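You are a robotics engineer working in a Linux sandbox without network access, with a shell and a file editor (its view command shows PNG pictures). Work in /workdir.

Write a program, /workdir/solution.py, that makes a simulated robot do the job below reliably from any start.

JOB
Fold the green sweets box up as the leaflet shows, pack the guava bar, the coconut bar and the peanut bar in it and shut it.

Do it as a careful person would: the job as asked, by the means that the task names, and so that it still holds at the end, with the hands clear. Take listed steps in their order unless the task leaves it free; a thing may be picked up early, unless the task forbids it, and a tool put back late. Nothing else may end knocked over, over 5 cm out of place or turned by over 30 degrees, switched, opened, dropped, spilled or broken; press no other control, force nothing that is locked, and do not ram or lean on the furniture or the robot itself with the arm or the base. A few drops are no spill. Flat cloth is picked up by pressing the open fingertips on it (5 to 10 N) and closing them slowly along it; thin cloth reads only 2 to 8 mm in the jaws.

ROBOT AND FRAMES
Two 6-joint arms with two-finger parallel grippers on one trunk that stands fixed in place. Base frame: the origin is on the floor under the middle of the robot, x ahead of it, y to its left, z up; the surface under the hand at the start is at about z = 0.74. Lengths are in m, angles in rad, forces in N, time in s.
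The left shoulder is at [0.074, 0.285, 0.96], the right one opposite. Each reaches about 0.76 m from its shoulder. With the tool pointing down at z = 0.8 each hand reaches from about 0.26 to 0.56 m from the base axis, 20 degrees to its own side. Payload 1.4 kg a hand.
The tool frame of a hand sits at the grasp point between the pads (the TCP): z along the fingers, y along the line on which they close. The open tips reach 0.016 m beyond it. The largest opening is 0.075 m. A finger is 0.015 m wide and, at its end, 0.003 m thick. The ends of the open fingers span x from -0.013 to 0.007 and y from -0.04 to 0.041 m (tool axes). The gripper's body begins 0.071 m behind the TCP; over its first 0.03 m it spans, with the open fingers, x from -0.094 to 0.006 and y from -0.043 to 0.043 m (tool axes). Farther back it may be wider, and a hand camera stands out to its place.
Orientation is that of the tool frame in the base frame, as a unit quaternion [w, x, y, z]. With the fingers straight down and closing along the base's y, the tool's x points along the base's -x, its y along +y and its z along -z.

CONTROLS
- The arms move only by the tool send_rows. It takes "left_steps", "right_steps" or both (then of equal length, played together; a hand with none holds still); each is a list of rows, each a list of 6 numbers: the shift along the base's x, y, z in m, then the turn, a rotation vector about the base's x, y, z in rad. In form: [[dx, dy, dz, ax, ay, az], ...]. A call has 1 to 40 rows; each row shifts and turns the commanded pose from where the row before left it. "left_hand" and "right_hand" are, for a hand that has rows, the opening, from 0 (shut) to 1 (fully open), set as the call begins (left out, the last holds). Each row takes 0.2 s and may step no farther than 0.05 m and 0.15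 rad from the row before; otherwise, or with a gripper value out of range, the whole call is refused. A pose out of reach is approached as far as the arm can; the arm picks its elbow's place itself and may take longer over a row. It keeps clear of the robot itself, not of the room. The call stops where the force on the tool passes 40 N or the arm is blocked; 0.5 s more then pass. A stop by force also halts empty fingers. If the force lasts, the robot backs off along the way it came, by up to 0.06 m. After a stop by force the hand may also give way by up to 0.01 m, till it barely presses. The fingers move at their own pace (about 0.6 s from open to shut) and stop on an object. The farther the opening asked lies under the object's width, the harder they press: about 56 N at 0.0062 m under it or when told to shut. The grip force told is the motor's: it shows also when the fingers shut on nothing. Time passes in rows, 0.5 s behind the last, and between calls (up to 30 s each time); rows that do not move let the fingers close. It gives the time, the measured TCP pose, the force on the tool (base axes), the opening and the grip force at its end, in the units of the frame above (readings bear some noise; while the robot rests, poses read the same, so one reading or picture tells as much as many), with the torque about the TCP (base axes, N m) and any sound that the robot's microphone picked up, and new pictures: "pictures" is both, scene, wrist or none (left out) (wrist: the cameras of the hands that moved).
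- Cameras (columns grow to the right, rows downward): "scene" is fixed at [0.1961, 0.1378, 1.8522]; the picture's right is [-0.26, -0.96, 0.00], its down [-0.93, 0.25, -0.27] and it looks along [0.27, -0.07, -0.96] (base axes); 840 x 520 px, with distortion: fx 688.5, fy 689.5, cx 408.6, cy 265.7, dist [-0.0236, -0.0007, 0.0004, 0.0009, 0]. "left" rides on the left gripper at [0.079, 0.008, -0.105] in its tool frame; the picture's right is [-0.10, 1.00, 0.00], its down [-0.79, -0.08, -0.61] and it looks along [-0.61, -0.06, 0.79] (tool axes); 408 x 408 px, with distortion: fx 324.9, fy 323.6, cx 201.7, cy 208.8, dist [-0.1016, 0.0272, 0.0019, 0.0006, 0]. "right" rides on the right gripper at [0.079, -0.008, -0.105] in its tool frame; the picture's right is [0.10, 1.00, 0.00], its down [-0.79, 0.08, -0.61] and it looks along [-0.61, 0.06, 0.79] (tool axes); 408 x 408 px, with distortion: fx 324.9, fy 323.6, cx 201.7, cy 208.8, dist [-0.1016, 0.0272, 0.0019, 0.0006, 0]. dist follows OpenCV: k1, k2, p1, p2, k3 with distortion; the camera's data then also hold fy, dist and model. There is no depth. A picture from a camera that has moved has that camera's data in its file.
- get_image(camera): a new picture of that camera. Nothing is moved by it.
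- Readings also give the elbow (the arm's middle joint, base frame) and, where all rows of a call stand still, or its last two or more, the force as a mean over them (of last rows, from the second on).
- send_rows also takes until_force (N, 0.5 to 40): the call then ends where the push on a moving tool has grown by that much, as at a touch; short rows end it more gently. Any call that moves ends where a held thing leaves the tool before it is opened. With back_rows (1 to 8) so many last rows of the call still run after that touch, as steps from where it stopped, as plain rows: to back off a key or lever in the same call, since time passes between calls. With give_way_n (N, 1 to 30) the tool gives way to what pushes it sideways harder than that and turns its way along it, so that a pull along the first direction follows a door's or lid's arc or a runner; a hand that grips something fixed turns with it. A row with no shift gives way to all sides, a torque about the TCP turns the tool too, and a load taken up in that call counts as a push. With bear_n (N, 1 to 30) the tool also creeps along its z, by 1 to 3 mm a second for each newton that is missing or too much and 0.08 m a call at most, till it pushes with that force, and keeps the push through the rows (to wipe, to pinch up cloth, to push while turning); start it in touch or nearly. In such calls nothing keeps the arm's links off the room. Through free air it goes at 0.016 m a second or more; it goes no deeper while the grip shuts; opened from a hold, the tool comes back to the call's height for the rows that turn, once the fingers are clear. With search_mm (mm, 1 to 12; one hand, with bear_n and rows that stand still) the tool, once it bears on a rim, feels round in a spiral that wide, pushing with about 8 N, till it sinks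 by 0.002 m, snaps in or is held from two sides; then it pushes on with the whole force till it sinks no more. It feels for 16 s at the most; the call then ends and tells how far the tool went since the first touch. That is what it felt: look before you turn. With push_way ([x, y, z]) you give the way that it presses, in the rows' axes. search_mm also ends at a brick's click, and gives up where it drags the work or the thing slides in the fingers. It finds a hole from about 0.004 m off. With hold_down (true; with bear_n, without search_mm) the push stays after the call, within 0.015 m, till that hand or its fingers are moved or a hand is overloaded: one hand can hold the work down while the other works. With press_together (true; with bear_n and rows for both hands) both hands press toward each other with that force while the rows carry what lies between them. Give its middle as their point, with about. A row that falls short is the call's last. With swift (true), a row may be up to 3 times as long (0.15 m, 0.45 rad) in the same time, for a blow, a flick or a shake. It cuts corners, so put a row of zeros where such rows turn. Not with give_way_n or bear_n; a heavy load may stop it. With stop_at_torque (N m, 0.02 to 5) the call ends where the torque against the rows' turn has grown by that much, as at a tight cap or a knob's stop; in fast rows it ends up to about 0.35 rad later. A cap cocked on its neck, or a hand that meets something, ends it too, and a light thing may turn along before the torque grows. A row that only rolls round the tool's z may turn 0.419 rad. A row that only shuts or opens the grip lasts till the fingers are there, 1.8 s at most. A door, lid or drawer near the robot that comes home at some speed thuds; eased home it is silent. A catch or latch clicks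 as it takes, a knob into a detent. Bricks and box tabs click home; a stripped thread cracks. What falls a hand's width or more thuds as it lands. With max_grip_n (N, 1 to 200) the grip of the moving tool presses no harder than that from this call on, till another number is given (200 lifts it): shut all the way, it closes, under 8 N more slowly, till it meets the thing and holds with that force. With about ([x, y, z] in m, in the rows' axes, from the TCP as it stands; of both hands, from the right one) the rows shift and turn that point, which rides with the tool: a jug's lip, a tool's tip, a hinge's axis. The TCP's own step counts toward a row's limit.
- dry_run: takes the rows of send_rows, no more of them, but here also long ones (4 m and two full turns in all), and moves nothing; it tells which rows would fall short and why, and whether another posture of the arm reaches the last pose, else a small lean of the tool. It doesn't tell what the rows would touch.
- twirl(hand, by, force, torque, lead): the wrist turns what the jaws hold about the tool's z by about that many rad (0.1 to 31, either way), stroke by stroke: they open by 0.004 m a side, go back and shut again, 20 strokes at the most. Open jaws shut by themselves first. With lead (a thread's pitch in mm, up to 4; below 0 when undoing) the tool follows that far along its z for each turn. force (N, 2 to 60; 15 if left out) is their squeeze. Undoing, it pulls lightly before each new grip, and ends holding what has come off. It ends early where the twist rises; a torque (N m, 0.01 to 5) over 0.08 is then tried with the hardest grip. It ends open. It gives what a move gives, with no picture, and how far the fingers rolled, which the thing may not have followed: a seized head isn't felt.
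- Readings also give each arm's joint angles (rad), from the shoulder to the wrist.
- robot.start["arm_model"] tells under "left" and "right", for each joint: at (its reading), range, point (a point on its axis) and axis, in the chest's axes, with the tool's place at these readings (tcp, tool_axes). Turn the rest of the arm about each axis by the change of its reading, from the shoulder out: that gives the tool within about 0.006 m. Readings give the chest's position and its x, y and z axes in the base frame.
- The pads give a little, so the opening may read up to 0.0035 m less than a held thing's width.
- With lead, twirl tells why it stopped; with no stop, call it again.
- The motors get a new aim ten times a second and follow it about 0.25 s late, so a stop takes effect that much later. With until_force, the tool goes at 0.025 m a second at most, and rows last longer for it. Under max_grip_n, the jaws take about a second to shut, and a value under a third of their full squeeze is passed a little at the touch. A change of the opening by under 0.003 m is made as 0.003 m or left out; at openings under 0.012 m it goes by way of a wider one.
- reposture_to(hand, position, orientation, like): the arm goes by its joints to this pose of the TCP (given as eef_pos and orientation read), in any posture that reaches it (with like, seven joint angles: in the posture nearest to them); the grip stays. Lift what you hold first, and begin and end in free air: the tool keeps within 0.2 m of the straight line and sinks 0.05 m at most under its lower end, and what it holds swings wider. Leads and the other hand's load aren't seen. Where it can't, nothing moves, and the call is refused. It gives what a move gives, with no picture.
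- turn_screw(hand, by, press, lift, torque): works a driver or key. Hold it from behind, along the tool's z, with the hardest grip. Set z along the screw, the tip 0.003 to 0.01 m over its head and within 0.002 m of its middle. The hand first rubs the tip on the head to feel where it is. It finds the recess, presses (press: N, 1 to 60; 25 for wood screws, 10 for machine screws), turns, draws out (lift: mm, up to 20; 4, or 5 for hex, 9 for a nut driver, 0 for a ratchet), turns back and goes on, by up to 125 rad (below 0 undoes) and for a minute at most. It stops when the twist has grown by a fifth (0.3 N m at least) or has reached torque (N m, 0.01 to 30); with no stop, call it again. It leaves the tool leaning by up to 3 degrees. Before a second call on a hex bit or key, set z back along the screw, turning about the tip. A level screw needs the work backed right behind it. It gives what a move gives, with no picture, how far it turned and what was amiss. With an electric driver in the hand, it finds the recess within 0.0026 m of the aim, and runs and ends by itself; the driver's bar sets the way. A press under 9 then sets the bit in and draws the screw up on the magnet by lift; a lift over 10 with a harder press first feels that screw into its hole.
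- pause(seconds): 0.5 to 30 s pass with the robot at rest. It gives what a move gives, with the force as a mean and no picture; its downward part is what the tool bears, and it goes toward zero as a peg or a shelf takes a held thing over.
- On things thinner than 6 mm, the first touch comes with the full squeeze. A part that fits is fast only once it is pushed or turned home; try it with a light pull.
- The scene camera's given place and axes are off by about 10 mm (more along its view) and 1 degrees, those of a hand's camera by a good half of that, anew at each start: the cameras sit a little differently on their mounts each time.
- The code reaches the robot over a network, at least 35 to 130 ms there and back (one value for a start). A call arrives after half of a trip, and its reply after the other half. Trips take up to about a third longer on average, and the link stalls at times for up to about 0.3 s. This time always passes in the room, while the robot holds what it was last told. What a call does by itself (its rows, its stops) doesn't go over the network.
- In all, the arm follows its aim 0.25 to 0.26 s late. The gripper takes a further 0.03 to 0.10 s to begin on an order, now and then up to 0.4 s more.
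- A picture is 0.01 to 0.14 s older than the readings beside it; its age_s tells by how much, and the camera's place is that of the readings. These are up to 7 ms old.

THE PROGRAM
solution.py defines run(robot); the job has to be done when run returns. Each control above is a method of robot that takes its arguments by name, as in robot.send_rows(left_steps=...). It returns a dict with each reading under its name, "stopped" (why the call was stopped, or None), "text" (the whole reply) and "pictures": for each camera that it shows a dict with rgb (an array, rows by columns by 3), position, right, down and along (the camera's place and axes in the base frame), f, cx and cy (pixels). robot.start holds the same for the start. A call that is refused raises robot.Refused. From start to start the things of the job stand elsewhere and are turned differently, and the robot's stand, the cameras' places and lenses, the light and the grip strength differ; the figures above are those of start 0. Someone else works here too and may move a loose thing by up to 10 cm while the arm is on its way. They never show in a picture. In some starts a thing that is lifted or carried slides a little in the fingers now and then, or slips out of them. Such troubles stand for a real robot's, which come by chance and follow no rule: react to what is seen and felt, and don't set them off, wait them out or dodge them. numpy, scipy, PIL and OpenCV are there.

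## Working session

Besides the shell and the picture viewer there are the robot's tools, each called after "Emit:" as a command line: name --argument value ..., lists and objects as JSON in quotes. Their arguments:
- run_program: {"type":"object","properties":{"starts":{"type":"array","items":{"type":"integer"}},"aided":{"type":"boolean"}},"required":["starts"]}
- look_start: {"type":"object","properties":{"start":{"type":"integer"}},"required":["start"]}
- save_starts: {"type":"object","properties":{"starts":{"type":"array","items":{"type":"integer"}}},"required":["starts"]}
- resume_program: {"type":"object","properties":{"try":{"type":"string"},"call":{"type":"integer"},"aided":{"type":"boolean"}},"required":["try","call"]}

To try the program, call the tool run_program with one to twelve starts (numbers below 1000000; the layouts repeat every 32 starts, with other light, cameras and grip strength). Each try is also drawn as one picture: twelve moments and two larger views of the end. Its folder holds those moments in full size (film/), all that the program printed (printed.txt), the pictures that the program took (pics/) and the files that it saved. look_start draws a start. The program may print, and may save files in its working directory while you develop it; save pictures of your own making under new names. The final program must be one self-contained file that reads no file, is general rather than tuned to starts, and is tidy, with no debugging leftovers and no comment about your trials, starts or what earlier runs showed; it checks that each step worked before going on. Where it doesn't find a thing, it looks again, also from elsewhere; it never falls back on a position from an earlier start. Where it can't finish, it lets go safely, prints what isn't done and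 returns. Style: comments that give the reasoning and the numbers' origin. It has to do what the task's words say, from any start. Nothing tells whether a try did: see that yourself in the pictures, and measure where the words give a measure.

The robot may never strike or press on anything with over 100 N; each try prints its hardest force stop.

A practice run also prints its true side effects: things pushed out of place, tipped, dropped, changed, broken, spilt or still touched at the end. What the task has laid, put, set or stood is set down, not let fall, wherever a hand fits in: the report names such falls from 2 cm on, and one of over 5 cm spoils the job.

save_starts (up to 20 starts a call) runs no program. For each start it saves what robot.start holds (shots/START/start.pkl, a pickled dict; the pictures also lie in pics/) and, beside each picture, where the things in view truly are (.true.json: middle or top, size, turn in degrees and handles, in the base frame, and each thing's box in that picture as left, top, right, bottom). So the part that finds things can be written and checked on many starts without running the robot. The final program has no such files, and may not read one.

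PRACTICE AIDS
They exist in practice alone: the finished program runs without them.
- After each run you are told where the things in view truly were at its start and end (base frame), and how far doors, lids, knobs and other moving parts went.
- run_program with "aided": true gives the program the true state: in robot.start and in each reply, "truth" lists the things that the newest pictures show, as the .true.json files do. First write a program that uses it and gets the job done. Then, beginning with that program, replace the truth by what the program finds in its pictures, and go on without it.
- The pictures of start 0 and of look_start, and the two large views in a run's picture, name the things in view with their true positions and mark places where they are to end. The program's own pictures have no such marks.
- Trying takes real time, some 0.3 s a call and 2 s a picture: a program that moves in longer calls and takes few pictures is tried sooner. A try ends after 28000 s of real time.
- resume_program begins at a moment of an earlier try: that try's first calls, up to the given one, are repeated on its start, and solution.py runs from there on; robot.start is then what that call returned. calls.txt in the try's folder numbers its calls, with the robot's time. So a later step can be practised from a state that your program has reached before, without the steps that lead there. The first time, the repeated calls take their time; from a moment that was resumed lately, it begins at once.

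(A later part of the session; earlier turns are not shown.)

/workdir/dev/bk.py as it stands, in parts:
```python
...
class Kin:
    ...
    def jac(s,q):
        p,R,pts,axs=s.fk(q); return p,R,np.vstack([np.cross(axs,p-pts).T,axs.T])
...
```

```bash
cd /workdir; mkdir -p src; cat > src/10_math.py <<'E'
import cv2
import numpy as np
from scipy import ndimage
from scipy.optimize import least_squares
from scipy.spatial.transform import Rotation

HANDS = ("left", "right")
TABLE = 0.74                        # height of the table's top, from the task's sheet
MM = 1e-3
UP = np.array([0.0, 0.0, 1.0])
DOWN = np.diag([-1.0, 1.0, -1.0])   # the tool with its fingers down, closing along y


class Trouble(Exception):
    """A step did not work and cannot be put right."""


# ---------------------------------------------------------------- small geometry

def vec(*values):
    return np.array(values, float)


def unit(v):
    return v / np.linalg.norm(v)


def cross(a, b):
    return np.stack([a[..., 1] * b[..., 2] - a[..., 2] * b[..., 1],
                     a[..., 2] * b[..., 0] - a[..., 0] * b[..., 2],
                     a[..., 0] * b[..., 1] - a[..., 1] * b[..., 0]], -1)


def turn(rotvec):
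    return cv2.Rodrigues(np.asarray(rotvec, float))[0]


def turn_of(matrix):
    return Rotation.from_matrix(matrix).as_rotvec()


def rot_x(degrees):
    return turn([np.radians(degrees), 0, 0])


def rot_y(degrees):
    return turn([0, np.radians(degrees), 0])


def rot_z(degrees):
    return turn([0, 0, np.radians(degrees)])


def wrap(degrees):
    return (degrees + 180) % 360 - 180


def blend(a, b, share):
    """The pose that lies this share of the way from pose a to pose b."""
    return a[0] + (b[0] - a[0]) * share, turn(turn_of(b[1] @ a[1].T) * share) @ a[1]


E
cat > src/20_arm.py <<'E'
# ---------------------------------------------------------------- the arms

TIP = vec(0, 0, 0.016)              # the middle between the fingers' ends, in the tool frame


class Arm:
    """One arm's kinematics, with the errors between its motors' readings and its real pose.

    Poses are (place of the fingertips, tool axes). Calibration fills in `offset`, `sag` and `mount`.
    """

    JOINTS = [0, 1, 3, 4, 5, 6]     # the third of the seven readings is no joint on this robot
    # A joint trails its command by friction over stiffness (rad), as measured in free air.
    FRICTION = vec(4, 14, 10, 6, 9, 8) * 1e-3

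    def __init__(self, name, start):
        model, chest = start["arm_model"][name], vec(*start["chest position"])
        self.name = name
        self.side = 1 if name == "left" else -1
        self.zero = np.array(model["at"])[self.JOINTS]
        self.limits = np.array(model["range"])[self.JOINTS]
        self.points = np.array(model["point"])[self.JOINTS] + chest
        self.axes = np.array([unit(a) for a in np.array(model["axis"])[self.JOINTS]])
        self.tcp = np.array(model["tcp"]) + chest
        self.tool = Rotation.from_matrix(np.array(model["tool_axes"]).T).as_matrix()
        self.offset = np.zeros(6)
        self.sag = vec(0, 2, 1, 12, 6, 0) * 1e-3    # rad per N m of the arm's own weight
        self.mount = np.zeros(6)                    # shift and turn of the camera on its bracket
        self.read(start)
        self.command = self.q.copy()                # what the motors were last told
        self.goal = self.q.copy()                   # where they were meant to get by that
        self.lead = np.zeros(6)                     # the share of the command that beats friction
        self.bias = np.zeros(6)                     # the share that beats a steady load
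        picture = start["pictures"][name]
        place, axes = self.chain(self.q)[:2]
        self.bracket = (axes.T @ (picture["position"] - place), axes.T @ camera_axes(picture))

    def read(self, reply):
        self.q = np.array(reply[self.name + "_joint angles"])[self.JOINTS]
        self.width = reply[self.name + "_gripper_width"]
        self.force = vec(*reply[self.name + "_ft_force"])

    def chain(self, q):
        """TCP, tool axes, and each joint's point and axis, for an ideal arm."""
        rotation, shift, points, axes = np.eye(3), np.zeros(3), [], []
        for axis, point, angle in zip(self.axes, self.points, q - self.zero):
            points.append(rotation @ point + shift)
            axes.append(rotation @ axis)
            step = turn(axis * angle)
            shift = shift + rotation @ (point - step @ point)
            rotation = rotation @ step
        return rotation @ self.tcp + shift, rotation @ self.tool, np.array(points), np.array(axes)

    def weight(self, q):
        """Torque of the arm's own weight at each joint, from rough link masses (kg)."""
        place, tool, points, axes = self.chain(q)
        masses = vec(0, 1.2, 1.0, 0.4, 0.35, 0.6)
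        middles = np.array([points[0], (points[1] + points[2]) / 2, (points[2] + points[3]) / 2,
                            points[4], points[5], place + tool @ vec(-0.044, 0, -0.1)])
        beyond = np.cumsum(masses[::-1])[::-1, None]
        lever = np.cumsum((masses[:, None] * middles)[::-1], 0)[::-1] - beyond * points
        return (cross(lever, -9.81 * UP) * axes).sum(1)

    def real(self, q):
        return self.chain(q + self.offset + self.sag * self.weight(q))

    def pose(self, q=None):
        place, tool = self.real(self.q if q is None else q)[:2]
        return place + tool @ TIP, tool

    def camera(self, q=None):
        place, tool = self.real(self.q if q is None else q)[:2]
        return (place + tool @ (self.bracket[0] + self.mount[:3]),
                tool @ turn(self.mount[3:]) @ self.bracket[1])

    def jacobian(self, q):
        place, tool, points, axes = self.real(q)
        tip = place + tool @ TIP
        return tip, tool, np.vstack([cross(axes, tip - points).T, axes.T])

    def solve(self, pose, q):
        """The readings at which the hand really has this pose; None if there are none near q."""
        q = q.copy()
        for _ in range(30):
            tip, tool, jacobian = self.jacobian(q)
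            miss = np.r_[pose[0] - tip, turn_of(pose[1] @ tool.T)]
            if np.abs(miss).max() < 1e-4:
                return q
            step = np.linalg.solve(jacobian.T @ jacobian + 1e-5 * np.eye(6), jacobian.T @ miss)
            q += step * min(1, 0.4 / np.abs(step).max())
        return None

    def margin(self, q):
        """How far the tightest joint is from its end (rad)."""
        return np.minimum(q - self.limits[:, 0], self.limits[:, 1] - q).min()


E
cat > src/30_see.py <<'E'
# ---------------------------------------------------------------- cameras

def camera_axes(picture):
    axes = np.array([picture["right"], picture["down"], picture["along"]]).T
    return Rotation.from_matrix(axes).as_matrix()


def project(points, picture, camera):
    """Pixels of points seen from camera = (place, axes); far outside for points that are out of view."""
    local = (points - camera[0]) @ camera[1]
    depth = np.maximum(local[..., 2], 1e-3)
    x, y = local[..., 0] / depth, local[..., 1] / depth
    k1, k2, p1, p2, k3 = picture["dist"]
    r = np.minimum(x * x + y * y, 2.0)
    gain = 1 + r * (k1 + r * (k2 + r * k3))
    u = picture["f"] * (x * gain + 2 * p1 * x * y + p2 * (r + 2 * x * x)) + picture["cx"]
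    v = picture["fy"] * (y * gain + p1 * (r + 2 * y * y) + 2 * p2 * x * y) + picture["cy"]
    return np.stack([u, v], -1)


def sample(image, pixels):
    pixels = np.clip(pixels, -1e4, 1e4).astype(np.float32)
    return cv2.remap(image, pixels[..., 0], pixels[..., 1], cv2.INTER_LINEAR)


def is_green(rgb):
    red, green = rgb[..., 0], rgb[..., 1]
    return (green > 1.2 * red + 3) & (green > 40)


def is_table(rgb):
    red, green = rgb[..., 0], rgb[..., 1]
    return (red > 0.85 * green) & (red > 85)


# The flat blank's outline for x >= 0 (mm; origin in the middle of the floor panel, y toward the lid),
# measured in hand-camera pictures.
HALF = MM * np.array([
    (0, -108.6), (5.4, -109.9), (9.6, -114), (11, -119.4), (81.3, -119.4), (81.3, -117.3), (107.5, -115.6),
    (132.5, -101.6), (132.5, -63), (131, -59), (131, -57.9), (149, -57.9), (149, -53.8), (214.6, -50.7),
    (214.6, 50.7), (149, 53.8), (149, 57.9), (131, 57.9), (131, 59), (132.5, 63), (132.5, 101.6),
    (107.5, 115.6), (81.3, 117.3), (81.3, 120), (73.5, 120), (73.9, 121.9), (88.9, 127), (102, 136.6),
    (116.4, 153.8), (126, 169.2), (126, 203.9), (72.5, 222.9), (72.5, 231), (67.3, 231), (67.3, 268.5),
    (64.4, 275.4), (60.2, 280.8), (54.5, 284.3), (48, 286.3), (0, 286.3)])
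OUTLINE = np.vstack([HALF, HALF[-2:0:-1] * [-1, 1]])
CARD = 0.003                        # the card's thickness


def outline_points():
    """Points every 3 mm along the outline, clear of its corners, with their outward normals."""
    points, normals = [], []
    for a, b in zip(OUTLINE, np.roll(OUTLINE, -1, 0)):
        length = np.linalg.norm(b - a)
        along = (b - a) / length
        for s in np.arange(0.003, length - 0.002, 0.003):
            points.append([*(a + along * s), 0])
            normals.append([along[1], -along[0], 0])
    return np.array(points), np.array(normals)


RIM, RIM_NORMALS = outline_points()


def find_edges(picture, pixels, normals, reach):
    """Along each normal, within `reach` pixels, the steepest step from green card to bare table."""
    steps = np.arange(-reach - 4, reach + 4.1, 0.5)
    profile = sample(picture["rgb"].astype(np.float32), pixels[:, None] + normals[:, None] * steps[:, None])
    gap = 6
    crossing = is_green(profile)[:, :-2 * gap] & is_table(profile)[:, 2 * gap:]
    slope = ndimage.gaussian_filter1d(profile[..., 0], 1.5, axis=1, order=1)[:, gap:-gap]
    score = np.where(crossing, slope, -1)
    best, rows = score.argmax(1), np.arange(len(pixels))
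    found = (score[rows, best] > 3) & (best > 0) & (best < score.shape[1] - 1)
    best = np.clip(best, 1, score.shape[1] - 2)
    before, peak, after = slope[rows, best - 1], slope[rows, best], slope[rows, best + 1]
    fine = np.clip(0.5 * (before - after) / (before - 2 * peak + after - 1e-6), -1, 1)
    return found, pixels + normals * (steps[gap:-gap][best] + 0.5 * fine)[:, None]


def fit_flat(picture, camera, reaches=(40, 25, 15, 8, 4, 3)):
    """The camera's pose in the flat blank's frame, from a guess, and how well it is known.

    Returns (camera, square root of the information on its shift and turn), or None.
    """
    for reach in reaches:
        # Of a cut edge that faces the camera the foot borders on the table, of the others the top.
        facing = ((camera[0] - RIM) * RIM_NORMALS).sum(1) > 0
        points = RIM + np.where(facing, 0, CARD)[:, None] * UP
        pixels = project(points, picture, camera)
        along = project(points + cross(UP, RIM_NORMALS) * MM, picture, camera) - pixels
        normals = along[:, ::-1] * [1, -1] / (np.linalg.norm(along, axis=1)[:, None] + 1e-9)
        outward = project(points + RIM_NORMALS * MM, picture, camera) - pixels
        normals *= np.sign((normals * outward).sum(1))[:, None]
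        found, edges = find_edges(picture, pixels, normals, reach)
        if found.sum() < 50:
            return None

        def moved(x, start=camera):
            return start[0] + x[:3], turn(x[3:]) @ start[1]

        def misses(x):
            off = ((project(points[found], picture, moved(x)) - edges[found]) * normals[found]).sum(1)
            return np.r_[off, x[:3] * 8 * reach, x[3:] * 2.5 * reach]

        fit = least_squares(misses, np.zeros(6), loss="soft_l1", f_scale=max(0.5, reach / 8))
        camera = moved(fit.x)
    if np.median(np.abs(fit.fun)) > 0.5:
        return None
    return camera, np.linalg.inv(fit.jac.T @ fit.jac) * 0.5 ** 2


def find_fingertips(pictures):
    """Pixels of the two open fingers' ends. They are dark in every picture; the ground behind changes."""
    stack = np.array([p["rgb"].max(2) for p in pictures], np.float32)
    image = cv2.GaussianBlur(np.percentile(stack, 75, axis=0), (0, 0), 0.6)
    tips, zoom = [], 4
    for column in (63, 245):        # windows round where the nominal bracket puts the tips
        window = cv2.resize(image[135:245, column:column + 90], None, fx=zoom, fy=zoom)
        dark, light = np.percentile(window[-60:], 15), np.median(window[:100])
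        for _ in range(2):
            labels = cv2.connectedComponents((window < (dark + light) / 2).astype(np.uint8))[1]
            rows, columns = np.nonzero(labels == np.bincount(labels[-1])[1:].argmax() + 1)
            top = rows.min()
            middle = columns[rows <= top + 3 * zoom].mean()
            light = np.median(window[max(0, top - 5 * zoom):top - 2 * zoom, int(middle) - 8:int(middle) + 8])
        tips.append((column + (middle + 0.5) / zoom - 0.5, 135 + top / zoom - 0.5))
    return np.array(tips)


# The corners of the open fingertips that the camera sees, from the gripper's given sizes (tool frame).
SEEN_TIPS = np.array([(0.006, -0.0392, 0.016), (0.006, 0.0392, 0.016)])


def calibrate(arms, views, tips, blank):
    """Fit both arms' errors and the blank's place (x, y, turn in degrees) to views of the flat blank.

    views: (arm, readings, picture, camera in the blank's frame, its covariance); tips: pixels by hand.
    """
    sag = {arm.name: arm.sag.copy() for arm in arms}
    # What the model leaves unexplained: about 1 mm at the fingertips and 0.2 degrees.
    whiten = []
    for arm, q, _, camera, covariance in views:
        lever = camera[1] @ arm.bracket[1].T @ (arm.bracket[0] - TIP)
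        spread = np.diag([0.0008] * 3 + [0.003] * 3)
        spread[:3, 3:] = cross(np.eye(3), lever).T * 0.003
        whiten.append(np.linalg.inv(np.linalg.cholesky(covariance + spread @ spread.T)))

    def misses(x):
        out = []
        for arm, part in zip(arms, x[3:].reshape(-1, 18)):
            arm.mount, arm.offset, arm.sag = part[:6], part[6:12], sag[arm.name] + part[12:]
            # The sheet's figures: brackets within 6 mm and 0.6 degrees, hands within a few degrees.
            out += [part[:3] / 0.005, part[3:6] / 0.008, part[6:12] / vec(.02, .04, .04, .06, .025, .025),
                    part[12:] / vec(1e-4, .002, .002, .006, .006, 1e-4)]
            picture = next(v[2] for v in views if v[0] is arm)
            camera = (arm.bracket[0] + part[:3], turn(part[3:6]) @ arm.bracket[1])
            out.append((project(SEEN_TIPS, picture, camera) - tips[arm.name]).ravel() / 0.7)
        origin, axes = vec(x[0], x[1], TABLE), turn([0, 0, x[2]])
        for (arm, q, _, camera, _), weights in zip(views, whiten):
            place, looks = arm.camera(q)
            out.append(weights @ np.r_[axes.T @ (place - origin) - camera[0],
                                       turn_of(axes.T @ looks @ camera[1].T)])
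        return np.concatenate(out)

    guess = np.r_[blank[0], blank[1], np.radians(blank[2]), np.zeros(18 * len(arms))]
    fit = least_squares(misses, guess, loss="soft_l1", f_scale=2.0, x_scale=0.01)
    left_over = misses(fit.x)[-6 * len(views):]
    return vec(fit.x[0], fit.x[1], np.degrees(fit.x[2])), np.sqrt(np.mean(left_over ** 2))


E
cat > dev/tcal.py <<'E'
import pickle,time,sys
exec(''.join(open(f'/workdir/src/{n}.py').read() for n in ('10_math','20_arm','30_see')))
np.set_printoptions(suppress=True,precision=2,linewidth=200)
for s in (17,30,15):
    L=pickle.load(open(f'runs/004_start{s}/log.pkl','rb')); arms=[Arm(h,L[0]) for h in HANDS]
    b=L[0]['truth'][0]; blank=vec(*b['centre'][:2],b['yaw']); o=vec(*blank[:2],TABLE); B=rot_z(blank[2])
    views=[]; tips={}; t=time.time()
    for a in arms:
        P=[]
        for r in L:
            p=r.get('pictures',{}).get(a.name)
            if p is None: continue
            P.append(p); a.read(r); c=a.camera(); F=fit_flat(p,(B.T@(c[0]-o),B.T@c[1]))
            if F: views.append((a,a.q,p,*F))
        tips[a.name]=find_fingertips(P)
    t1=time.time()
    print(s,len(views),blank,calibrate(arms,views,tips,blank),t1-t,time.time()-t1)
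    for a in arms: print(a.name,tips[a.name].ravel(),a.mount[:3]*1e3,np.degrees(a.mount[3:]),np.degrees(a.offset),a.sag*1e3)
    if s==17: print({a.name:[np.round(v,5).tolist() for v in (a.mount,a.offset,a.sag)] for a in arms})
E
python3 dev/tcal.py
```

```text
17 35 [  0.4   -0.02 -77.  ] (array([  0.4 ,  -0.02, -76.76]), np.float64(0.8189356519740999)) 3.304887294769287 14.819098949432373
left [ 98.51 187.5  288.05 169.75] [-1.99  3.47  9.66] [-0.03 -0.32  0.2 ] [-0.37 -1.01  0.09 -1.3  -0.22  1.28] [-0.    1.52  1.12 15.2   7.98 -0.  ]
right [112.61 166.25 282.92 180.75] [ 3.43  2.24 -7.76] [ 0.25  0.32 -0.14] [ 0.43 -1.25  0.46 -2.22  1.37 -0.58] [-0.    1.26  0.85 11.79  7.1   0.  ]
{'left': [[-0.00199, 0.00347, 0.00966, -0.00053, -0.00562, 0.00351], [-0.00639, -0.01762, 0.00164, -0.02271, -0.00391, 0.02237], [-0.0, 0.00152, 0.00112, 0.0152, 0.00798, -0.0]], 'right': [[0.00343, 0.00224, -0.00776, 0.00439, 0.0055, -0.00245], [0.00751, -0.02182, 0.00795, -0.03875, 0.02392, -0.01006], [-0.0, 0.00126, 0.00085, 0.01179, 0.0071, 0.0]]}
30 36 [   0.43    0.   -106.  ] (array([   0.42,    0.01, -104.84]), np.float64(0.9080425467561603)) 3.3112120628356934 18.686177968978882
left [ 93.76 189.5  270.91 173.  ] [3.76 8.99 3.44] [-0.33 -0.74  0.07] [-1.07 -0.57  0.11  2.91  0.35 -0.82] [ 0.    1.1   2.31 12.36 11.38  0.  ]
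right [110.43 172.25 278.78 187.  ] [ 7.25  3.21 -6.43] [ 0.34 -0.19 -0.13] [ 0.42 -0.44 -0.07  0.5  -1.13 -0.16] [-0.    0.94  1.22 11.47  6.01  0.  ]
15 35 [   0.46   -0.02 -160.  ] (array([   0.47,   -0.01, -158.74]), np.float64(0.9054524521420171)) 2.993541955947876 24.317337036132812
left [117.13 191.75 298.89 176.75] [ 3.07 -1.93  5.51] [ 0.11 -0.11 -0.01] [-1.49 -1.02  0.36 -1.06 -1.2   1.98] [-0.    1.71  0.08 15.87  8.46  0.  ]
right [115.32 158.75 302.58 175.75] [-6.86 -2.45  2.65] [ 0.07  0.29 -0.18] [ 1.41 -1.52  0.85 -3.87  2.06 -0.17] [ 0.    1.4  -0.8  12.66  3.74 -0.  ]
```

```bash
cd /workdir; cat > src/40_move.py <<'E'
# ---------------------------------------------------------------- moving

class Rig:
    """Both arms: turns wanted real poses into rows, and keeps the readings."""

    def __init__(self, robot):
        self.robot = robot
        self.left, self.right = self.arms = [Arm(name, robot.start) for name in HANDS]
        self.reply = robot.start

    def take(self, reply):
        self.reply = reply
        for arm in self.arms:
            arm.read(reply)
        return reply

    def path(self, arm, poses, step):
        """Joint readings along straight lines through the poses, `step` m a row at most."""
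        q, out = arm.goal, []
        here = arm.pose(q)
        for pose in poses:
            # A row may turn 0.15 rad; slow moves turn more slowly in proportion.
            swing = np.linalg.norm(turn_of(pose[1] @ here[1].T)) / min(0.11, step * 12)
            count = max(1, int(np.ceil(max(np.linalg.norm(pose[0] - here[0]) / step, swing))))
            for i in range(count):
                q = arm.solve(blend(here, pose, (i + 1) / count), q)
                if q is None or arm.margin(q) < 0.03:
                    raise Trouble(f"the {arm.name} hand cannot reach {pose[0].round(3)} {q}")
                out.append(q)
            here = pose
        return out

    def rows(self, arm, goals):
        rows, before = [], arm.chain(arm.command)[:2]
        for q in goals:
            # Friction is met by leading each joint in the way that it is going.
            arm.lead = np.clip(arm.lead + 1.5 * (q - arm.goal), -arm.FRICTION, arm.FRICTION)
            arm.goal, arm.command = q, q + arm.lead + arm.bias
            now = arm.chain(arm.command)[:2]
            rows.append(np.r_[now[0] - before[0], turn_of(now[1] @ before[1].T)])
            before = now
        return rows

    def play(self, goals, openings=None, pictures=None, **options):
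        """Run lists of joint goals (by arm) together; the shorter list waits at its end."""
        count = max(len(g) for g in goals.values())
        rows = {arm: self.rows(arm, g + g[-1:] * (count - len(g))) for arm, g in goals.items()}
        steps = {arm: [] for arm in goals}
        for i in range(count):
            parts = max(max(np.linalg.norm(r[i][:3]) / 0.048, np.linalg.norm(r[i][3:]) / 0.145) for r in rows.values())
            parts = max(1, int(np.ceil(parts)))
            for arm in goals:
                steps[arm] += [(rows[arm][i] / parts).tolist()] * parts
        count = len(next(iter(steps.values())))
        for first in range(0, count, 40):
            call = {arm.name + "_steps": s[first:first + 40] for arm, s in steps.items()}
            call.update({arm.name + "_hand": float(np.clip(w / 0.075, 0, 1)) for arm, w in (openings or {}).items()})
            if pictures and first + 40 >= count:
                call["pictures"] = pictures
            reply = self.take(self.robot.send_rows(**call, **options))
            if reply["stopped"] or "short by" in reply["text"]:
                # The robot has dropped the rest of the command; start again from where the arms are.
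                for arm in goals:
                    arm.goal, arm.command, arm.lead = arm.q.copy(), arm.q.copy(), np.zeros(6)
                print("stopped:", reply["stopped"], [l for l in reply["text"].split("\n") if "short by" in l])
                return False
        return True

    def move(self, arm, *poses, step=0.035, opening=None, wait=0, pictures=None, **options):
        goals = self.path(arm, poses, step) or [arm.goal]
        return self.play({arm: goals + goals[-1:] * wait}, None if opening is None else {arm: opening},
                         pictures, **options)

    def settle(self, arm, within=0.001, tries=3):
        """Take out what the hand is off its goal, by correcting the command."""
        for _ in range(tries):
            if np.linalg.norm(arm.pose()[0] - arm.pose(arm.goal)[0]) < within:
                break
            miss = arm.goal - arm.q
            arm.bias = arm.bias + 0.8 * miss
            arm.lead = np.clip(arm.lead + miss, -arm.FRICTION, arm.FRICTION)
            self.play({arm: [arm.goal]})


E
cat > dev/xp.py <<'E'
import pickle, time
np.set_printoptions(suppress=True,precision=1,linewidth=200)
CAL={17:{'left': [[-0.00199, 0.00347, 0.00966, -0.00053, -0.00562, 0.00351], [-0.00639, -0.01762, 0.00164, -0.02271, -0.00391, 0.02237], [-0.0, 0.00152, 0.00112, 0.0152, 0.00798, -0.0]], 'right': [[0.00343, 0.00224, -0.00776, 0.00439, 0.0055, -0.00245], [0.00751, -0.02182, 0.00795, -0.03875, 0.02392, -0.01006], [-0.0, 0.00126, 0.00085, 0.01179, 0.0071, 0.0]]}}
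SHORT={'front wall':'F','back wall':'B','lid':'L','tuck flap':'T','right outer wall':'RO','right wall top':'RT','right inner wall':'RI','left outer wall':'LO','left wall top':'LT','left inner wall':'LI','right front ear':'RFE','left front ear':'LFE','right back ear':'RBE','left back ear':'LBE','right lid wing':'RW','left lid wing':'LW'}
def angles(r): return {SHORT[t['name'][17:]]:t['now'] for t in r.get('truth',[]) if 'now' in t}
class X(Rig):
    def __init__(s,robot,start=17):
        Rig.__init__(s,robot); s.n=0; s.log=[]
        for a in s.arms: a.mount,a.offset,a.sag=map(np.array,CAL[start][a.name])
        s.box=None; s.upd(robot.start)
    def take(s,r):
        s.n+=1; s.log.append(r); return Rig.take(s,r)
    def upd(s,r):
        for t in r.get('truth',[]):
            if t['name']=='green sweets box': s.box=vec(*t['centre'][:2],t['yaw']); s.tilt=t['tilt']
    def P(s,x,y,z,R): 
        B=rot_z(s.box[2]); return vec(s.box[0],s.box[1],TABLE)+B@vec(x,y,z)*MM, B@R
    def loc(s,p): return rot_z(s.box[2]).T@(p-vec(s.box[0],s.box[1],TABLE))/MM
    def say(s,tag,a=None,upd=False):
        A={k:round(v) for k,v in angles(s.reply).items() if abs(v)>.7}
        b=[(t['centre'],t['yaw'],t['tilt']) for t in s.reply.get('truth',[]) if t['name']=='green sweets box']
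        snd=[l for l in s.reply['text'].split('\n') if 'sound' in l or 'click' in l or 'hear' in l]
        print(s.n,tag,*([s.loc(a.pose()[0]),'g',s.loc(a.pose(a.goal)[0]),'F',rot_z(s.box[2]).T@a.force] if a else []),A,*(b[0] if b else []),*snd)
        if upd: s.upd(s.reply)
    def save(s): pickle.dump(s.log,open('log.pkl','wb'))
def tool(yaw=0,pitch=0,roll=0):
    """body side of the fin toward yaw; pitch>0: fingers point toward the body side; roll>0: fingers point to the left of it"""
    return rot_z(yaw)@rot_x(roll)@rot_y(-pitch)@DOWN
def run(robot):
    x=X(robot)
    try: exp(x)
    finally: x.save()
E
cat > dev/mk.sh <<'E'
cd /workdir; cat src/10_math.py src/20_arm.py src/30_see.py src/40_move.py dev/xp.py $1 > solution.py
E
cat > dev/e3.py <<'E'
def exp(x):
    L,R=x.left,x.right
    x.move(L,x.P(-150,0,220,tool(60,10)),opening=0); x.move(R,x.P(200,0,150,tool(120,10)),opening=0)
    # left holds the floor
    H=tool(90,0)
    x.move(L,x.P(-40,0,30,H)); x.say('above',L); x.settle(L); x.say('settled',L)
    for z in (10,4,0,-5,-10,-15):
        x.move(L,x.P(-40,0,z,H),step=.005); x.say('down',L)
    # right lifts the right inner wall's edge, flat of the fingers toward the card
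    H=tool(90,0,25)
    x.move(R,x.P(225,0,20,H)); x.say('above',R); x.settle(R); x.say('settled',R)
    for p in ((225,0,5),(225,0,0),(225,0,-3),(219,0,-3),(214,0,-2),(208,0,-1),(208,0,4),(208,0,10),(204,0,20),(190,0,35),(175,0,45),(160,0,45),(140,0,45),(120,0,45),(240,0,60)):
        x.move(R,x.P(*p,H),step=.004,pictures='wrist'); x.say('p',R)
E
sh dev/mk.sh dev/e3.py
```

```text
(no output)
```

Emit:
run_program --starts '[17]' --aided true

```text
start 17: the program ran to its end; ended at 45 s after 31 calls; force stops 0; side effects: db box is still touched; picture: runs/005_start17/film.png
truly, at the start (base frame, m): green sweets box middle [0.395, -0.019, 0.741], turned -77.0 degrees; guava bar middle [0.415, 0.344, 0.748], turned -132.0 degrees; green sweets box inside top [0.399, -0.018, 0.743], turned -77.0 degrees; coconut bar middle [0.385, -0.31, 0.748], turned 76.0 degrees; peanut bar middle [0.527, 0.275, 0.748], turned -89.0 degrees; green sweets box front wall middle [0.31, -0.039, 0.741], turned to 0.0 degrees (shut 90.0, open 0.0); green sweets box right front ear middle [0.335, -0.141, 0.741], turned to -0.0 degrees (shut 90.0, open 0.0); green sweets box left front ear middle [0.287, 0.063, 0.741], turned to -0.0 degrees (shut 90.0, open 0.0); green sweets box right outer wall middle [0.421, -0.131, 0.741], turned to -0.0 degrees (shut 90.0, open 0.0); green sweets box right wall top middle [0.429, -0.165, 0.741], turned to 0.0 degrees (shut 90.0, open 0.0); green sweets box left outer wall middle [0.369, 0.093, 0.741], turned to -0.0 degrees (shut 90.0, open 0.0); green sweets box right inner wall middle [0.437, -0.199, 0.741], turned to 0.0 degrees (shut 90.0, open 0.0); green sweets box left wall top middle [0.361, 0.127, 0.741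], turned to 0.0 degrees (shut 90.0, open 0.0); green sweets box back wall middle [0.481, 0.001, 0.741], turned to -0.0 degrees (shut 90.0, open 0.0); green sweets box right back ear middle [0.503, -0.102, 0.741], turned to 0.0 degrees (shut 90.0, open 0.0); green sweets box left inner wall middle [0.354, 0.16, 0.741], turned to 0.0 degrees (shut 90.0, open 0.0)
truly, at the end (base frame, m): green sweets box middle [0.395, -0.019, 0.741], turned -77.0 degrees; guava bar middle [0.415, 0.344, 0.748], turned -132.0 degrees; green sweets box inside top [0.399, -0.018, 0.743], turned -77.0 degrees; coconut bar middle [0.385, -0.31, 0.748], turned 76.0 degrees; peanut bar middle [0.527, 0.275, 0.748], turned -89.0 degrees; green sweets box left outer wall middle [0.369, 0.093, 0.741], turned to 0.0 degrees (shut 90.0, open 0.0); green sweets box front wall middle [0.31, -0.039, 0.741], turned to 0.0 degrees (shut 90.0, open 0.0); green sweets box right inner wall middle [0.437, -0.199, 0.741], turned to 0.0 degrees (shut 90.0, open 0.0); green sweets box back wall middle [0.481, 0.001, 0.741], turned to 0.0 degrees (shut 90.0, open 0.0); green sweets box left front ear middle [0.287, 0.063, 0.742], turned to 0.0 degrees (shut 90.0, open 0.0); green sweets box left wall top middle [0.361, 0.127, 0.742], turned to -0.0 degrees (shut 90.0, open 0.0); green sweets box left back ear middle [0.456, 0.103, 0.741], turned to 0.0 degrees (shut 90.0, open 0.0); green sweets box right wall top middle [0.429, -0.165, 0.741], turned to -0.0 degrees (shut 90.0, open 0.0); green sweets box left inner wall middle [0.354, 0.16, 0.742], turned to -0.0 degrees (shut 90.0, open 0.0); green sweets box right outer wall middle [0.421, -0.131, 0.741], turned to 0.0 degrees (shut 90.0, open 0.0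); green sweets box right front ear middle [0.335, -0.141, 0.742], turned to 0.0 degrees (shut 90.0, open 0.0)
truly, parts that move: green sweets box front wall turns from 90 (shut) to 0 (open) degrees: 0 at the start, 0 to 0 on the way, 0 at the end; green sweets box right front ear turns from 90 (shut) to 0 (open) degrees: -0 at the start, -0 to -0 on the way, 0 at the end; green sweets box left front ear turns from 90 (shut) to 0 (open) degrees: -0 at the start, -0 to -0 on the way, 0 at the end; green sweets box right outer wall turns from 90 (shut) to 0 (open) degrees: -0 at the start, -0 to -0 on the way, 0 at the end; green sweets box right wall top turns from 90 (shut) to 0 (open) degrees: 0 at the start, 0 to 0 on the way, -0 at the end; green sweets box left outer wall turns from 90 (shut) to 0 (open) degrees: -0 at the start, -0 to -0 on the way, 0 at the end; green sweets box right inner wall turns from 90 (shut) to 0 (open) degrees: 0 at the start, 0 to 0 on the way, 0 at the end; green sweets box left wall top turns from 90 (shut) to 0 (open) degrees: 0 at the start, 0 to 0 on the way, -0 at the end
3 above [-37.9  -1.2  29.4] g [-40.  -0.  30.] F [-3.1 -2.6  1.1] {} [0.395, -0.019, 0.741] -77.0 0
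6 settled [-42.1  -1.2  28.3] g [-40.  -0.  30.] F [ 0.2  0.5 -0.3] {} [0.395, -0.019, 0.741] -77.0 0
7 down [-42.8  -1.6  12.3] g [-40.  -0.  10.] F [-0.3 -0.5  0.7] {} [0.395, -0.019, 0.741] -77.0 0
8 down [-41.5  -0.4   7.8] g [-40.  -0.   4.] F [-0.3  0.4  0.9] {} [0.395, -0.019, 0.741] -77.0 0
9 down [-41.6  -0.5   3.9] g [-40.  -0.  -0.] F [ 0.1 -0.1  0.7] {} [0.395, -0.019, 0.741] -77.0 0
10 down [-40.6   0.3   3.4] g [-40.  -0.  -5.] F [ 0.  -0.4  3.3] {} [0.395, -0.019, 0.741] -77.0 0
11 down [-40.5   0.3   3.4] g [-40.  -0. -10.] F [-0.6 -0.7  6. ] {} [0.395, -0.019, 0.741] -77.0 0
12 down [-40.9   0.1   2.6] g [-40.  -0. -15.] F [-2.6 -1.4  7.5] {} [0.395, -0.019, 0.741] -77.0 0
13 above [225.9   0.7  19.5] g [225.  -0.  20.] F [-1.3 -3.4  1.2] {} [0.395, -0.019, 0.741] -77.0 0
16 settled [225.   -1.2  19.3] g [225.  -0.  20.] F [-0.9 -0.4 -1.3] {} [0.395, -0.019, 0.741] -77.0 0
17 p [225.4   2.1   9.5] g [225.  -0.   5.] F [-0.5 -1.1  1. ] {} [0.395, -0.019, 0.741] -77.0 0
18 p [225.5   2.3   5.2] g [225.  -0.  -0.] F [-0.8  0.8  0.7] {} [0.395, -0.019, 0.741] -77.0 0
19 p [225.2   1.    2.4] g [225.  -0.  -3.] F [-0.3  0.6  1. ] {} [0.395, -0.019, 0.741] -77.0 0
20 p [218.6   0.8  -0.1] g [219.  -0.  -3.] F [1.9 3.6 1.7] {} [0.395, -0.019, 0.741] -77.0 0
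21 p [217.3   1.    0.5] g [214.  -0.  -2.] F [2.5 1.4 0.9] {} [0.395, -0.019, 0.741] -77.0 0
22 p [217.1   3.2   1. ] g [208.  -0.  -1.] F [ 3.3  1.7 -1.5] {} [0.395, -0.019, 0.741] -77.0 0
23 p [208.4   1.6   7. ] g [208.  -0.   4.] F [ 0.9  2.4 -1.4] {} [0.395, -0.019, 0.741] -77.0 0
24 p [207.6  -2.2  11.8] g [208.  -0.  10.] F [ 0.5  1.1 -0.7] {} [0.395, -0.019, 0.741] -77.0 0
25 p [205.    0.6  22.1] g [204.  -0.  20.] F [ 1.   1.3 -1.3] {} [0.395, -0.019, 0.741] -77.0 0
26 p [191.3  -1.1  37.1] g [190.  -0.  35.] F [ 0.8  0.8 -1.5] {} [0.395, -0.019, 0.741] -77.0 0
27 p [174.4  -0.5  48.3] g [175.  -0.  45.] F [ 0.3  2.4 -1.5] {} [0.395, -0.019, 0.741] -77.0 0
28 p [159.2   0.4  48.8] g [160.  -0.  45.] F [1.7 3.1 0. ] {} [0.395, -0.019, 0.741] -77.0 0
29 p [139.5   0.6  48.7] g [140.  -0.  45.] F [-0.5  3.  -0.6] {} [0.395, -0.019, 0.741] -77.0 0
30 p [119.1   0.6  48.4] g [120.  -0.  45.] F [ 1.5  3.8 -0.7] {} [0.395, -0.019, 0.741] -77.0 0
31 p [241.    0.7  64.4] g [240.  -0.  60.] F [-1.2 -3.1  0.3] {} [0.395, -0.019, 0.741] -77.0 0
```

```bash
cd /workdir; cat > dev/e3.py <<'E'
def exp(x):
    L,R=x.left,x.right
    x.move(L,x.P(-150,0,220,tool(60,10)),opening=0); x.move(R,x.P(230,0,100,tool(90,0)),opening=0)
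    H=tool(90,0)
    x.move(L,x.P(-40,0,30,H)); x.move(L,x.P(-40,0,-20,H),step=.008)
    for roll,pre in ((8,15),(0,15),(8,30)):
        H=tool(90,0,roll)
        x.move(R,x.P(226,0,30,H)); x.move(R,x.P(226,0,-5,H),x.P(217-pre,0,-4,H),step=.005); x.say('pre',R)
        for p in ((217-pre,0,6),(217-pre,0,20)):
            x.move(R,x.P(*p,H),step=.003,pictures='wrist'); x.say('p',R)
        if max(angles(x.reply).values())>3: break
    for p in ((185,0,30),(170,0,35),(150,0,35),(130,0,35),(110,0,35),(90,0,35),(70,0,35),(240,0,60)):
        x.move(R,x.P(*p,H),step=.006,pictures='wrist'); x.say('p',R)
    x.take(x.robot.pause(seconds=10)); x.move(R,pictures='both'); x.say('later')
E
sh dev/mk.sh dev/e3.py
```

```text
(no output)
```

Emit:
run_program --starts '[17]' --aided true

```text
start 17: the program ran to its end; ended at 45 s after 18 calls; force stops 0; side effects: db box is still touched; picture: runs/006_start17/film.png
truly, at the start (base frame, m): green sweets box middle [0.395, -0.019, 0.741], turned -77.0 degrees; guava bar middle [0.415, 0.344, 0.748], turned -132.0 degrees; green sweets box inside top [0.399, -0.018, 0.743], turned -77.0 degrees; coconut bar middle [0.385, -0.31, 0.748], turned 76.0 degrees; peanut bar middle [0.527, 0.275, 0.748], turned -89.0 degrees; green sweets box front wall middle [0.31, -0.039, 0.741], turned to 0.0 degrees (shut 90.0, open 0.0); green sweets box right front ear middle [0.335, -0.141, 0.741], turned to -0.0 degrees (shut 90.0, open 0.0); green sweets box left front ear middle [0.287, 0.063, 0.741], turned to -0.0 degrees (shut 90.0, open 0.0); green sweets box right outer wall middle [0.421, -0.131, 0.741], turned to -0.0 degrees (shut 90.0, open 0.0); green sweets box right wall top middle [0.429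, -0.165, 0.741], turned to 0.0 degrees (shut 90.0, open 0.0); green sweets box left outer wall middle [0.369, 0.093, 0.741], turned to -0.0 degrees (shut 90.0, open 0.0); green sweets box right inner wall middle [0.437, -0.199, 0.741], turned to 0.0 degrees (shut 90.0, open 0.0); green sweets box left wall top middle [0.361, 0.127, 0.741], turned to 0.0 degrees (shut 90.0, open 0.0); green sweets box back wall middle [0.481, 0.001, 0.741], turned to -0.0 degrees (shut 90.0, open 0.0); green sweets box right back ear middle [0.503, -0.102, 0.741], turned to 0.0 degrees (shut 90.0, open 0.0); green sweets box left inner wall middle [0.354, 0.16, 0.741], turned to 0.0 degrees (shut 90.0, open 0.0)
truly, at the end (base frame, m): green sweets box middle [0.395, -0.019, 0.741], turned -77.0 degrees; guava bar middle [0.415, 0.344, 0.748], turned -132.0 degrees; coconut bar middle [0.449, -0.293, 0.748], turned 80.0 degrees; peanut bar middle [0.527, 0.275, 0.748], turned -89.0 degrees; green sweets box left outer wall middle [0.369, 0.093, 0.742], turned to 0.0 degrees (shut 90.0, open 0.0); green sweets box right inner wall middle [0.437, -0.198, 0.743], turned to 2.8 degrees (shut 90.0, open 0.0); green sweets box front wall middle [0.31, -0.039, 0.742], turned to 0.1 degrees (shut 90.0, open 0.0); green sweets box back wall middle [0.481, 0.001, 0.741], turned to 0.0 degrees (shut 90.0, open 0.0); green sweets box left front ear middle [0.287, 0.063, 0.742], turned to 0.0 degrees (shut 90.0, open 0.0); green sweets box left wall top middle [0.361, 0.127, 0.742], turned to -0.0 degrees (shut 90.0, open 0.0); green sweets box left back ear middle [0.456, 0.103, 0.742], turned to 0.0 degrees (shut 90.0, open 0.0); green sweets box right wall top middle [0.429, -0.165, 0.742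], turned to -1.0 degrees (shut 90.0, open 0.0); green sweets box right outer wall middle [0.421, -0.131, 0.742], turned to 0.1 degrees (shut 90.0, open 0.0); green sweets box left inner wall middle [0.354, 0.16, 0.742], turned to -0.0 degrees (shut 90.0, open 0.0); green sweets box right front ear middle [0.335, -0.141, 0.742], turned to -0.0 degrees (shut 90.0, open 0.0); green sweets box right back ear middle [0.503, -0.102, 0.742], turned to 0.0 degrees (shut 90.0, open 0.0)
truly, parts that move: green sweets box front wall turns from 90 (shut) to 0 (open) degrees: 0 at the start, 0 to 0.1 on the way, 0.1 at the end; green sweets box right front ear turns from 90 (shut) to 0 (open) degrees: -0 at the start, -0 to -0 on the way, -0 at the end; green sweets box left front ear turns from 90 (shut) to 0 (open) degrees: -0 at the start, -0 to -0 on the way, 0 at the end; green sweets box right outer wall turns from 90 (shut) to 0 (open) degrees: -0 at the start, -0 to 4.5 on the way, 0.1 at the end; green sweets box right wall top turns from 90 (shut) to 0 (open) degrees: 0 at the start, -1 to 9.1 on the way, -1 at the end; green sweets box left outer wall turns from 90 (shut) to 0 (open) degrees: -0 at the start, -0 to -0 on the way, 0 at the end; green sweets box right inner wall turns from 90 (shut) to 0 (open) degrees: 0 at the start, 0 to 8.9 on the way, 2.8 at the end; green sweets box left wall top turns from 90 (shut) to 0 (open) degrees: 0 at the start, 0 to 0 on the way, -0 at the end
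6 pre [221.1  -2.   -0.9] g [202.  -0.  -4.] F [5.1 1.4 4.2] {} [0.395, -0.019, 0.741] -77.0 0
7 p [216.5  -2.    2.2] g [202.  -0.   6.] F [ 3.3  2.2 -1.4] {} [0.395, -0.019, 0.741] -77.0 0
8 p [215.   -1.9  16.4] g [202.  -0.  20.] F [ 2.2 -0.3 -1.4] {'RI': 2, 'RT': 3, 'RO': 4} [0.395, -0.019, 0.741] -77.0 0
9 p [210.4  -1.1  29.8] g [185.  -0.  30.] F [ 6.4  0.3 -0.9] {'RI': 9, 'RT': 9, 'RO': 4} [0.395, -0.019, 0.741] -77.0 0
10 p [175.8  -0.3  39.5] g [170.  -0.  35.] F [-0.  -0.1 -0.5] {'RI': 3, 'RT': -1} [0.395, -0.019, 0.741] -77.0 0
11 p [149.9   4.9  40.3] g [150.  -0.  35.] F [ 0.8  2.9 -1.6] {'RT': -1, 'RI': 3} [0.395, -0.019, 0.741] -77.0 0
12 p [128.6   3.5  39.3] g [130.  -0.  35.] F [ 0.2 -1.9 -1. ] {'RT': -1, 'RI': 3} [0.395, -0.019, 0.741] -77.0 0
13 p [109.2   4.4  38.2] g [110.  -0.  35.] F [-0.4 -3.  -0.1] {'RT': -1, 'RI': 3} [0.395, -0.019, 0.741] -77.0 0
14 p [89.3  0.6 36.1] g [90. -0. 35.] F [ 0.9 -3.3  0.7] {'RT': -1, 'RI': 3} [0.395, -0.019, 0.741] -77.0 0
stopped: None ['right hand out of reach, approached as far as the arm can: row 4 (row 4: the arm would meet the other arm; short by 0.004 m and 0.0 rad)']
15 p [76.8 -1.1 35.6] g [76.8 -1.1 35.6] F [ 0.1 -2.2  0.8] {'RT': -1, 'RI': 3} [0.395, -0.019, 0.741] -77.0 0
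16 p [238.    1.2  57.5] g [240.  -0.  60.] F [-0.7 -1.1 -0.6] {'RI': 3, 'RT': -1} [0.395, -0.019, 0.741] -77.0 0
18 later {'RI': 3, 'RT': -1} [0.395, -0.019, 0.741] -77.0 0
```

```bash
cd /workdir; cat >> dev/xp.py <<'E'
def say(s,tag,a=None,upd=False):
    A=' '.join(f'{k}{v:.0f}' for k,v in sorted(angles(s.reply).items()) if abs(v)>1.5)
    b=[t for t in s.reply.get('truth',[]) if t['name']=='green sweets box']; bs=''
    if b:
        d=s.loc(vec(*b[0]['centre']))-[0,0,1.2]; dy=wrap(b[0]['yaw']-s.box[2])
        if np.abs(d).max()>1.4 or abs(dy)>0.5 or b[0]['tilt']: bs='BOX %.0f %.0f %.0f y%.0f t%s'%(*d,dy,b[0]['tilt'])
    snd=[l for l in s.reply['text'].split('\n') if 'sound' in l or 'click' in l or 'hear' in l]
    f=lambda v:','.join('%.0f'%u for u in v)
    print(s.n,tag,*([f(s.loc(a.pose()[0])),'g',f(s.loc(a.pose(a.goal)[0])),'F',f(rot_z(s.box[2]).T@a.force)] if a else []),A,bs,*snd)
    if upd: s.upd(s.reply)
X.say=say
E
cat > dev/e3.py <<'E'
def exp(x):
    L,R=x.left,x.right
    x.move(L,x.P(-150,0,220,tool(60,10)),opening=0); x.move(R,x.P(230,0,100,tool(90,0)),opening=0)
    H=tool(90,0)
    x.move(L,x.P(-55,20,30,H)); x.move(L,x.P(-55,20,-20,H),step=.008)
    # front wall, straight edge of the fin against it... body outward is not reachable, so use the flat
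    H=tool(150,0)
    H=tool(180,0,5)
    x.move(R,x.P(55,-130,100,H)); x.move(R,x.P(55,-130,30,H)); x.move(R,x.P(55,-130,-4,H),x.P(55,-122+15,-3,H),step=.005); x.say('pre',R)
    def arc(a,r): a=np.radians(a); return x.P(55,-56.6-r*np.cos(a)-3,r*np.sin(a),H)
    for a in (10,20,30,45):
        x.move(R,arc(a,50),step=.003,pictures='wrist'); x.say('p',R)
    for y in (-85,-70,-55):
        x.move(R,x.P(55,y,35,H),step=.004,pictures='wrist'); x.say('push',R)
        x.move(R,x.P(55,-125,35,H),step=.01,pictures='wrist'); x.say('back',R)
    for y in (-40,-25,-10):
        x.move(R,x.P(55,-60,40,H),x.P(55,y,45,H),step=.006,pictures='wrist'); x.say('push',R)
        x.move(R,x.P(55,-110,45,H),step=.01,pictures='wrist'); x.say('back',R)
    x.take(x.robot.pause(seconds=10)); x.move(R,pictures='both'); x.say('later')
E
sh dev/mk.sh dev/e3.py
```

```text
(no output)
```

Emit:
run_program --starts '[17]' --aided true

```text
start 17: the program ran to its end; ended at 54 s after 25 calls; force stops 0; side effects: db box is still touched; picture: runs/007_start17/film.png
truly, at the start (base frame, m): green sweets box middle [0.395, -0.019, 0.741], turned -77.0 degrees; guava bar middle [0.415, 0.344, 0.748], turned -132.0 degrees; green sweets box inside top [0.399, -0.018, 0.743], turned -77.0 degrees; coconut bar middle [0.385, -0.31, 0.748], turned 76.0 degrees; peanut bar middle [0.527, 0.275, 0.748], turned -89.0 degrees; green sweets box front wall middle [0.31, -0.039, 0.741], turned to 0.0 degrees (shut 90.0, open 0.0); green sweets box right front ear middle [0.335, -0.141, 0.741], turned to -0.0 degrees (shut 90.0, open 0.0); green sweets box left front ear middle [0.287, 0.063, 0.741], turned to -0.0 degrees (shut 90.0, open 0.0); green sweets box right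 outer wall middle [0.421, -0.131, 0.741], turned to -0.0 degrees (shut 90.0, open 0.0); green sweets box right wall top middle [0.429, -0.165, 0.741], turned to 0.0 degrees (shut 90.0, open 0.0); green sweets box left outer wall middle [0.369, 0.093, 0.741], turned to -0.0 degrees (shut 90.0, open 0.0); green sweets box right inner wall middle [0.437, -0.199, 0.741], turned to 0.0 degrees (shut 90.0, open 0.0); green sweets box left wall top middle [0.361, 0.127, 0.741], turned to 0.0 degrees (shut 90.0, open 0.0); green sweets box back wall middle [0.481, 0.001, 0.741], turned to -0.0 degrees (shut 90.0, open 0.0); green sweets box right back ear middle [0.503, -0.102, 0.741], turned to 0.0 degrees (shut 90.0, open 0.0); green sweets box left inner wall middle [0.354, 0.16, 0.741], turned to 0.0 degrees (shut 90.0, open 0.0)
truly, at the end (base frame, m): green sweets box middle [0.395, -0.019, 0.741], turned -77.0 degrees; guava bar middle [0.415, 0.344, 0.748], turned -132.0 degrees; green sweets box inside top [0.399, -0.018, 0.743], turned -77.0 degrees; coconut bar middle [0.385, -0.31, 0.748], turned 76.0 degrees; peanut bar middle [0.527, 0.275, 0.748], turned -89.0 degrees; green sweets box left outer wall middle [0.369, 0.093, 0.741], turned to 0.0 degrees (shut 90.0, open 0.0); green sweets box right front ear middle [0.335, -0.141, 0.742], turned to -0.0 degrees (shut 90.0, open 0.0); green sweets box front wall middle [0.31, -0.039, 0.742], turned to 0.0 degrees (shut 90.0, open 0.0); green sweets box left back ear middle [0.456, 0.102, 0.742], turned to 0.0 degrees (shut 90.0, open 0.0); green sweets box back wall middle [0.481, 0.001, 0.741], turned to 0.0 degrees (shut 90.0, open 0.0); green sweets box left wall top middle [0.361, 0.127, 0.742], turned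 to -0.0 degrees (shut 90.0, open 0.0); green sweets box left front ear middle [0.287, 0.063, 0.742], turned to 0.0 degrees (shut 90.0, open 0.0); green sweets box left inner wall middle [0.354, 0.16, 0.742], turned to -0.0 degrees (shut 90.0, open 0.0); green sweets box right outer wall middle [0.421, -0.131, 0.742], turned to -0.0 degrees (shut 90.0, open 0.0); green sweets box right wall top middle [0.429, -0.165, 0.742], turned to -0.0 degrees (shut 90.0, open 0.0); green sweets box left lid wing middle [0.544, 0.113, 0.741], turned to 0.0 degrees (shut 90.0, open 0.0)
truly, parts that move: green sweets box front wall turns from 90 (shut) to 0 (open) degrees: 0 at the start, 0 to 0 on the way, 0 at the end; green sweets box right front ear turns from 90 (shut) to 0 (open) degrees: -0 at the start, -0 to -0 on the way, -0 at the end; green sweets box left front ear turns from 90 (shut) to 0 (open) degrees: -0 at the start, -0 to -0 on the way, 0 at the end; green sweets box right outer wall turns from 90 (shut) to 0 (open) degrees: -0 at the start, -0 to -0 on the way, -0 at the end; green sweets box right wall top turns from 90 (shut) to 0 (open) degrees: 0 at the start, 0 to 0 on the way, -0 at the end; green sweets box left outer wall turns from 90 (shut) to 0 (open) degrees: -0 at the start, -0 to -0 on the way, 0 at the end; green sweets box right inner wall turns from 90 (shut) to 0 (open) degrees: 0 at the start, 0 to 0 on the way, -0 at the end; green sweets box left wall top turns from 90 (shut) to 0 (open) degrees: 0 at the start, 0 to 0 on the way, -0 at the end
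7 pre 56,-130,1 g 55,-107,-3 F 0,-5,4  
8 p 52,-115,9 g 55,-109,9 F -0,-1,-1  
9 p 52,-106,16 g 55,-107,17 F -1,0,-2  
10 p 52,-104,24 g 55,-103,25 F 0,1,-0  
11 p 53,-95,34 g 55,-95,35 F -1,-1,-1  
stopped: None ['right hand out of reach, approached as far as the arm can: row 3 (row 3: the arm would meet the other arm; short by 0.004 m and 0.0 rad)']
12 push 53,-89,37 g 53,-89,37 F 1,-3,1  
13 back 60,-124,33 g 55,-125,35 F -0,3,-1  
stopped: None ['right hand out of reach, approached as far as the arm can: row 10 (row 10: the arm would meet the other arm; short by 0.004 m and 0.0 rad)']
14 push 58,-91,33 g 58,-91,33 F -1,-2,0  
15 back 58,-124,33 g 55,-125,35 F -2,2,-2  
stopped: None ['right hand out of reach, approached as far as the arm can: row 10 (row 10: the arm would meet the other arm; short by 0.004 m and 0.0 rad)']
16 push 57,-90,32 g 57,-90,32 F 1,-2,0  
17 back 57,-126,32 g 55,-125,35 F -1,3,-1  
stopped: None ['right hand out of reach, approached as far as the arm can: row 7 (row 7: the arm would meet the other arm; short by 0.006 m and 0.0 rad)']
18 push 56,-91,36 g 56,-91,36 F 1,-2,1  
19 back 56,-111,43 g 55,-110,45 F -2,3,-1  
stopped: None ['right hand out of reach, approached as far as the arm can: row 4 (row 4: the arm would meet the other arm; short by 0.004 m and 0.0 rad)']
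20 push 56,-93,39 g 56,-93,39 F 1,-2,-0  
21 back 57,-109,42 g 55,-110,45 F -1,2,-0  
stopped: None ['right hand out of reach, approached as far as the arm can: row 4 (row 4: the arm would meet the other arm; short by 0.005 m and 0.0 rad)']
22 push 56,-91,41 g 56,-91,41 F 1,-3,1  
23 back 56,-110,43 g 55,-110,45 F -1,2,0  
25 later
```

```bash
cd /workdir; cat > dev/e3.py <<'E'
def exp(x):
    L,R=x.left,x.right
    x.move(L,x.P(-150,0,220,tool(60,10)),opening=0); x.move(R,x.P(230,0,100,tool(90,0)),opening=0)
    H=tool(90,0)
    x.move(L,x.P(-72,45,30,H)); x.move(L,x.P(-72,45,-20,H),step=.008)
    H=tool(170,0,5)
    X=72
    x.move(R,x.P(X,-128,100,H)); x.move(R,x.P(X,-128,30,H)); x.move(R,x.P(X,-128,-4,H),step=.005); x.say('touch',R)
    x.move(R,x.P(X,-122,-1,H),x.P(X,-122+18,-1,H),step=.004); x.say('pre',R)
    def arc(a,r): a=np.radians(a); return x.P(X,-56.6-r*np.cos(a)-3,r*np.sin(a),H)
    for a in (10,20,30,45):
        x.move(R,arc(a,46),step=.003,pictures='wrist'); x.say('p',R)
    for y in (-85,-70,-55):
        x.move(R,x.P(X,y,35,H),step=.004,pictures='wrist'); x.say('push',R)
        x.move(R,x.P(X,-120,35,H),step=.01,pictures='wrist'); x.say('back',R)
    for y in (-40,-25,-10):
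        x.move(R,x.P(X,-60,40,H),x.P(X,y,40,H),step=.006,pictures='wrist'); x.say('push',R)
        x.move(R,x.P(X,-100,40,H),step=.01,pictures='wrist'); x.say('back',R)
    x.take(x.robot.pause(seconds=10)); x.move(R,pictures='both'); x.say('later')
E
sh dev/mk.sh dev/e3.py
```

```text
(no output)
```

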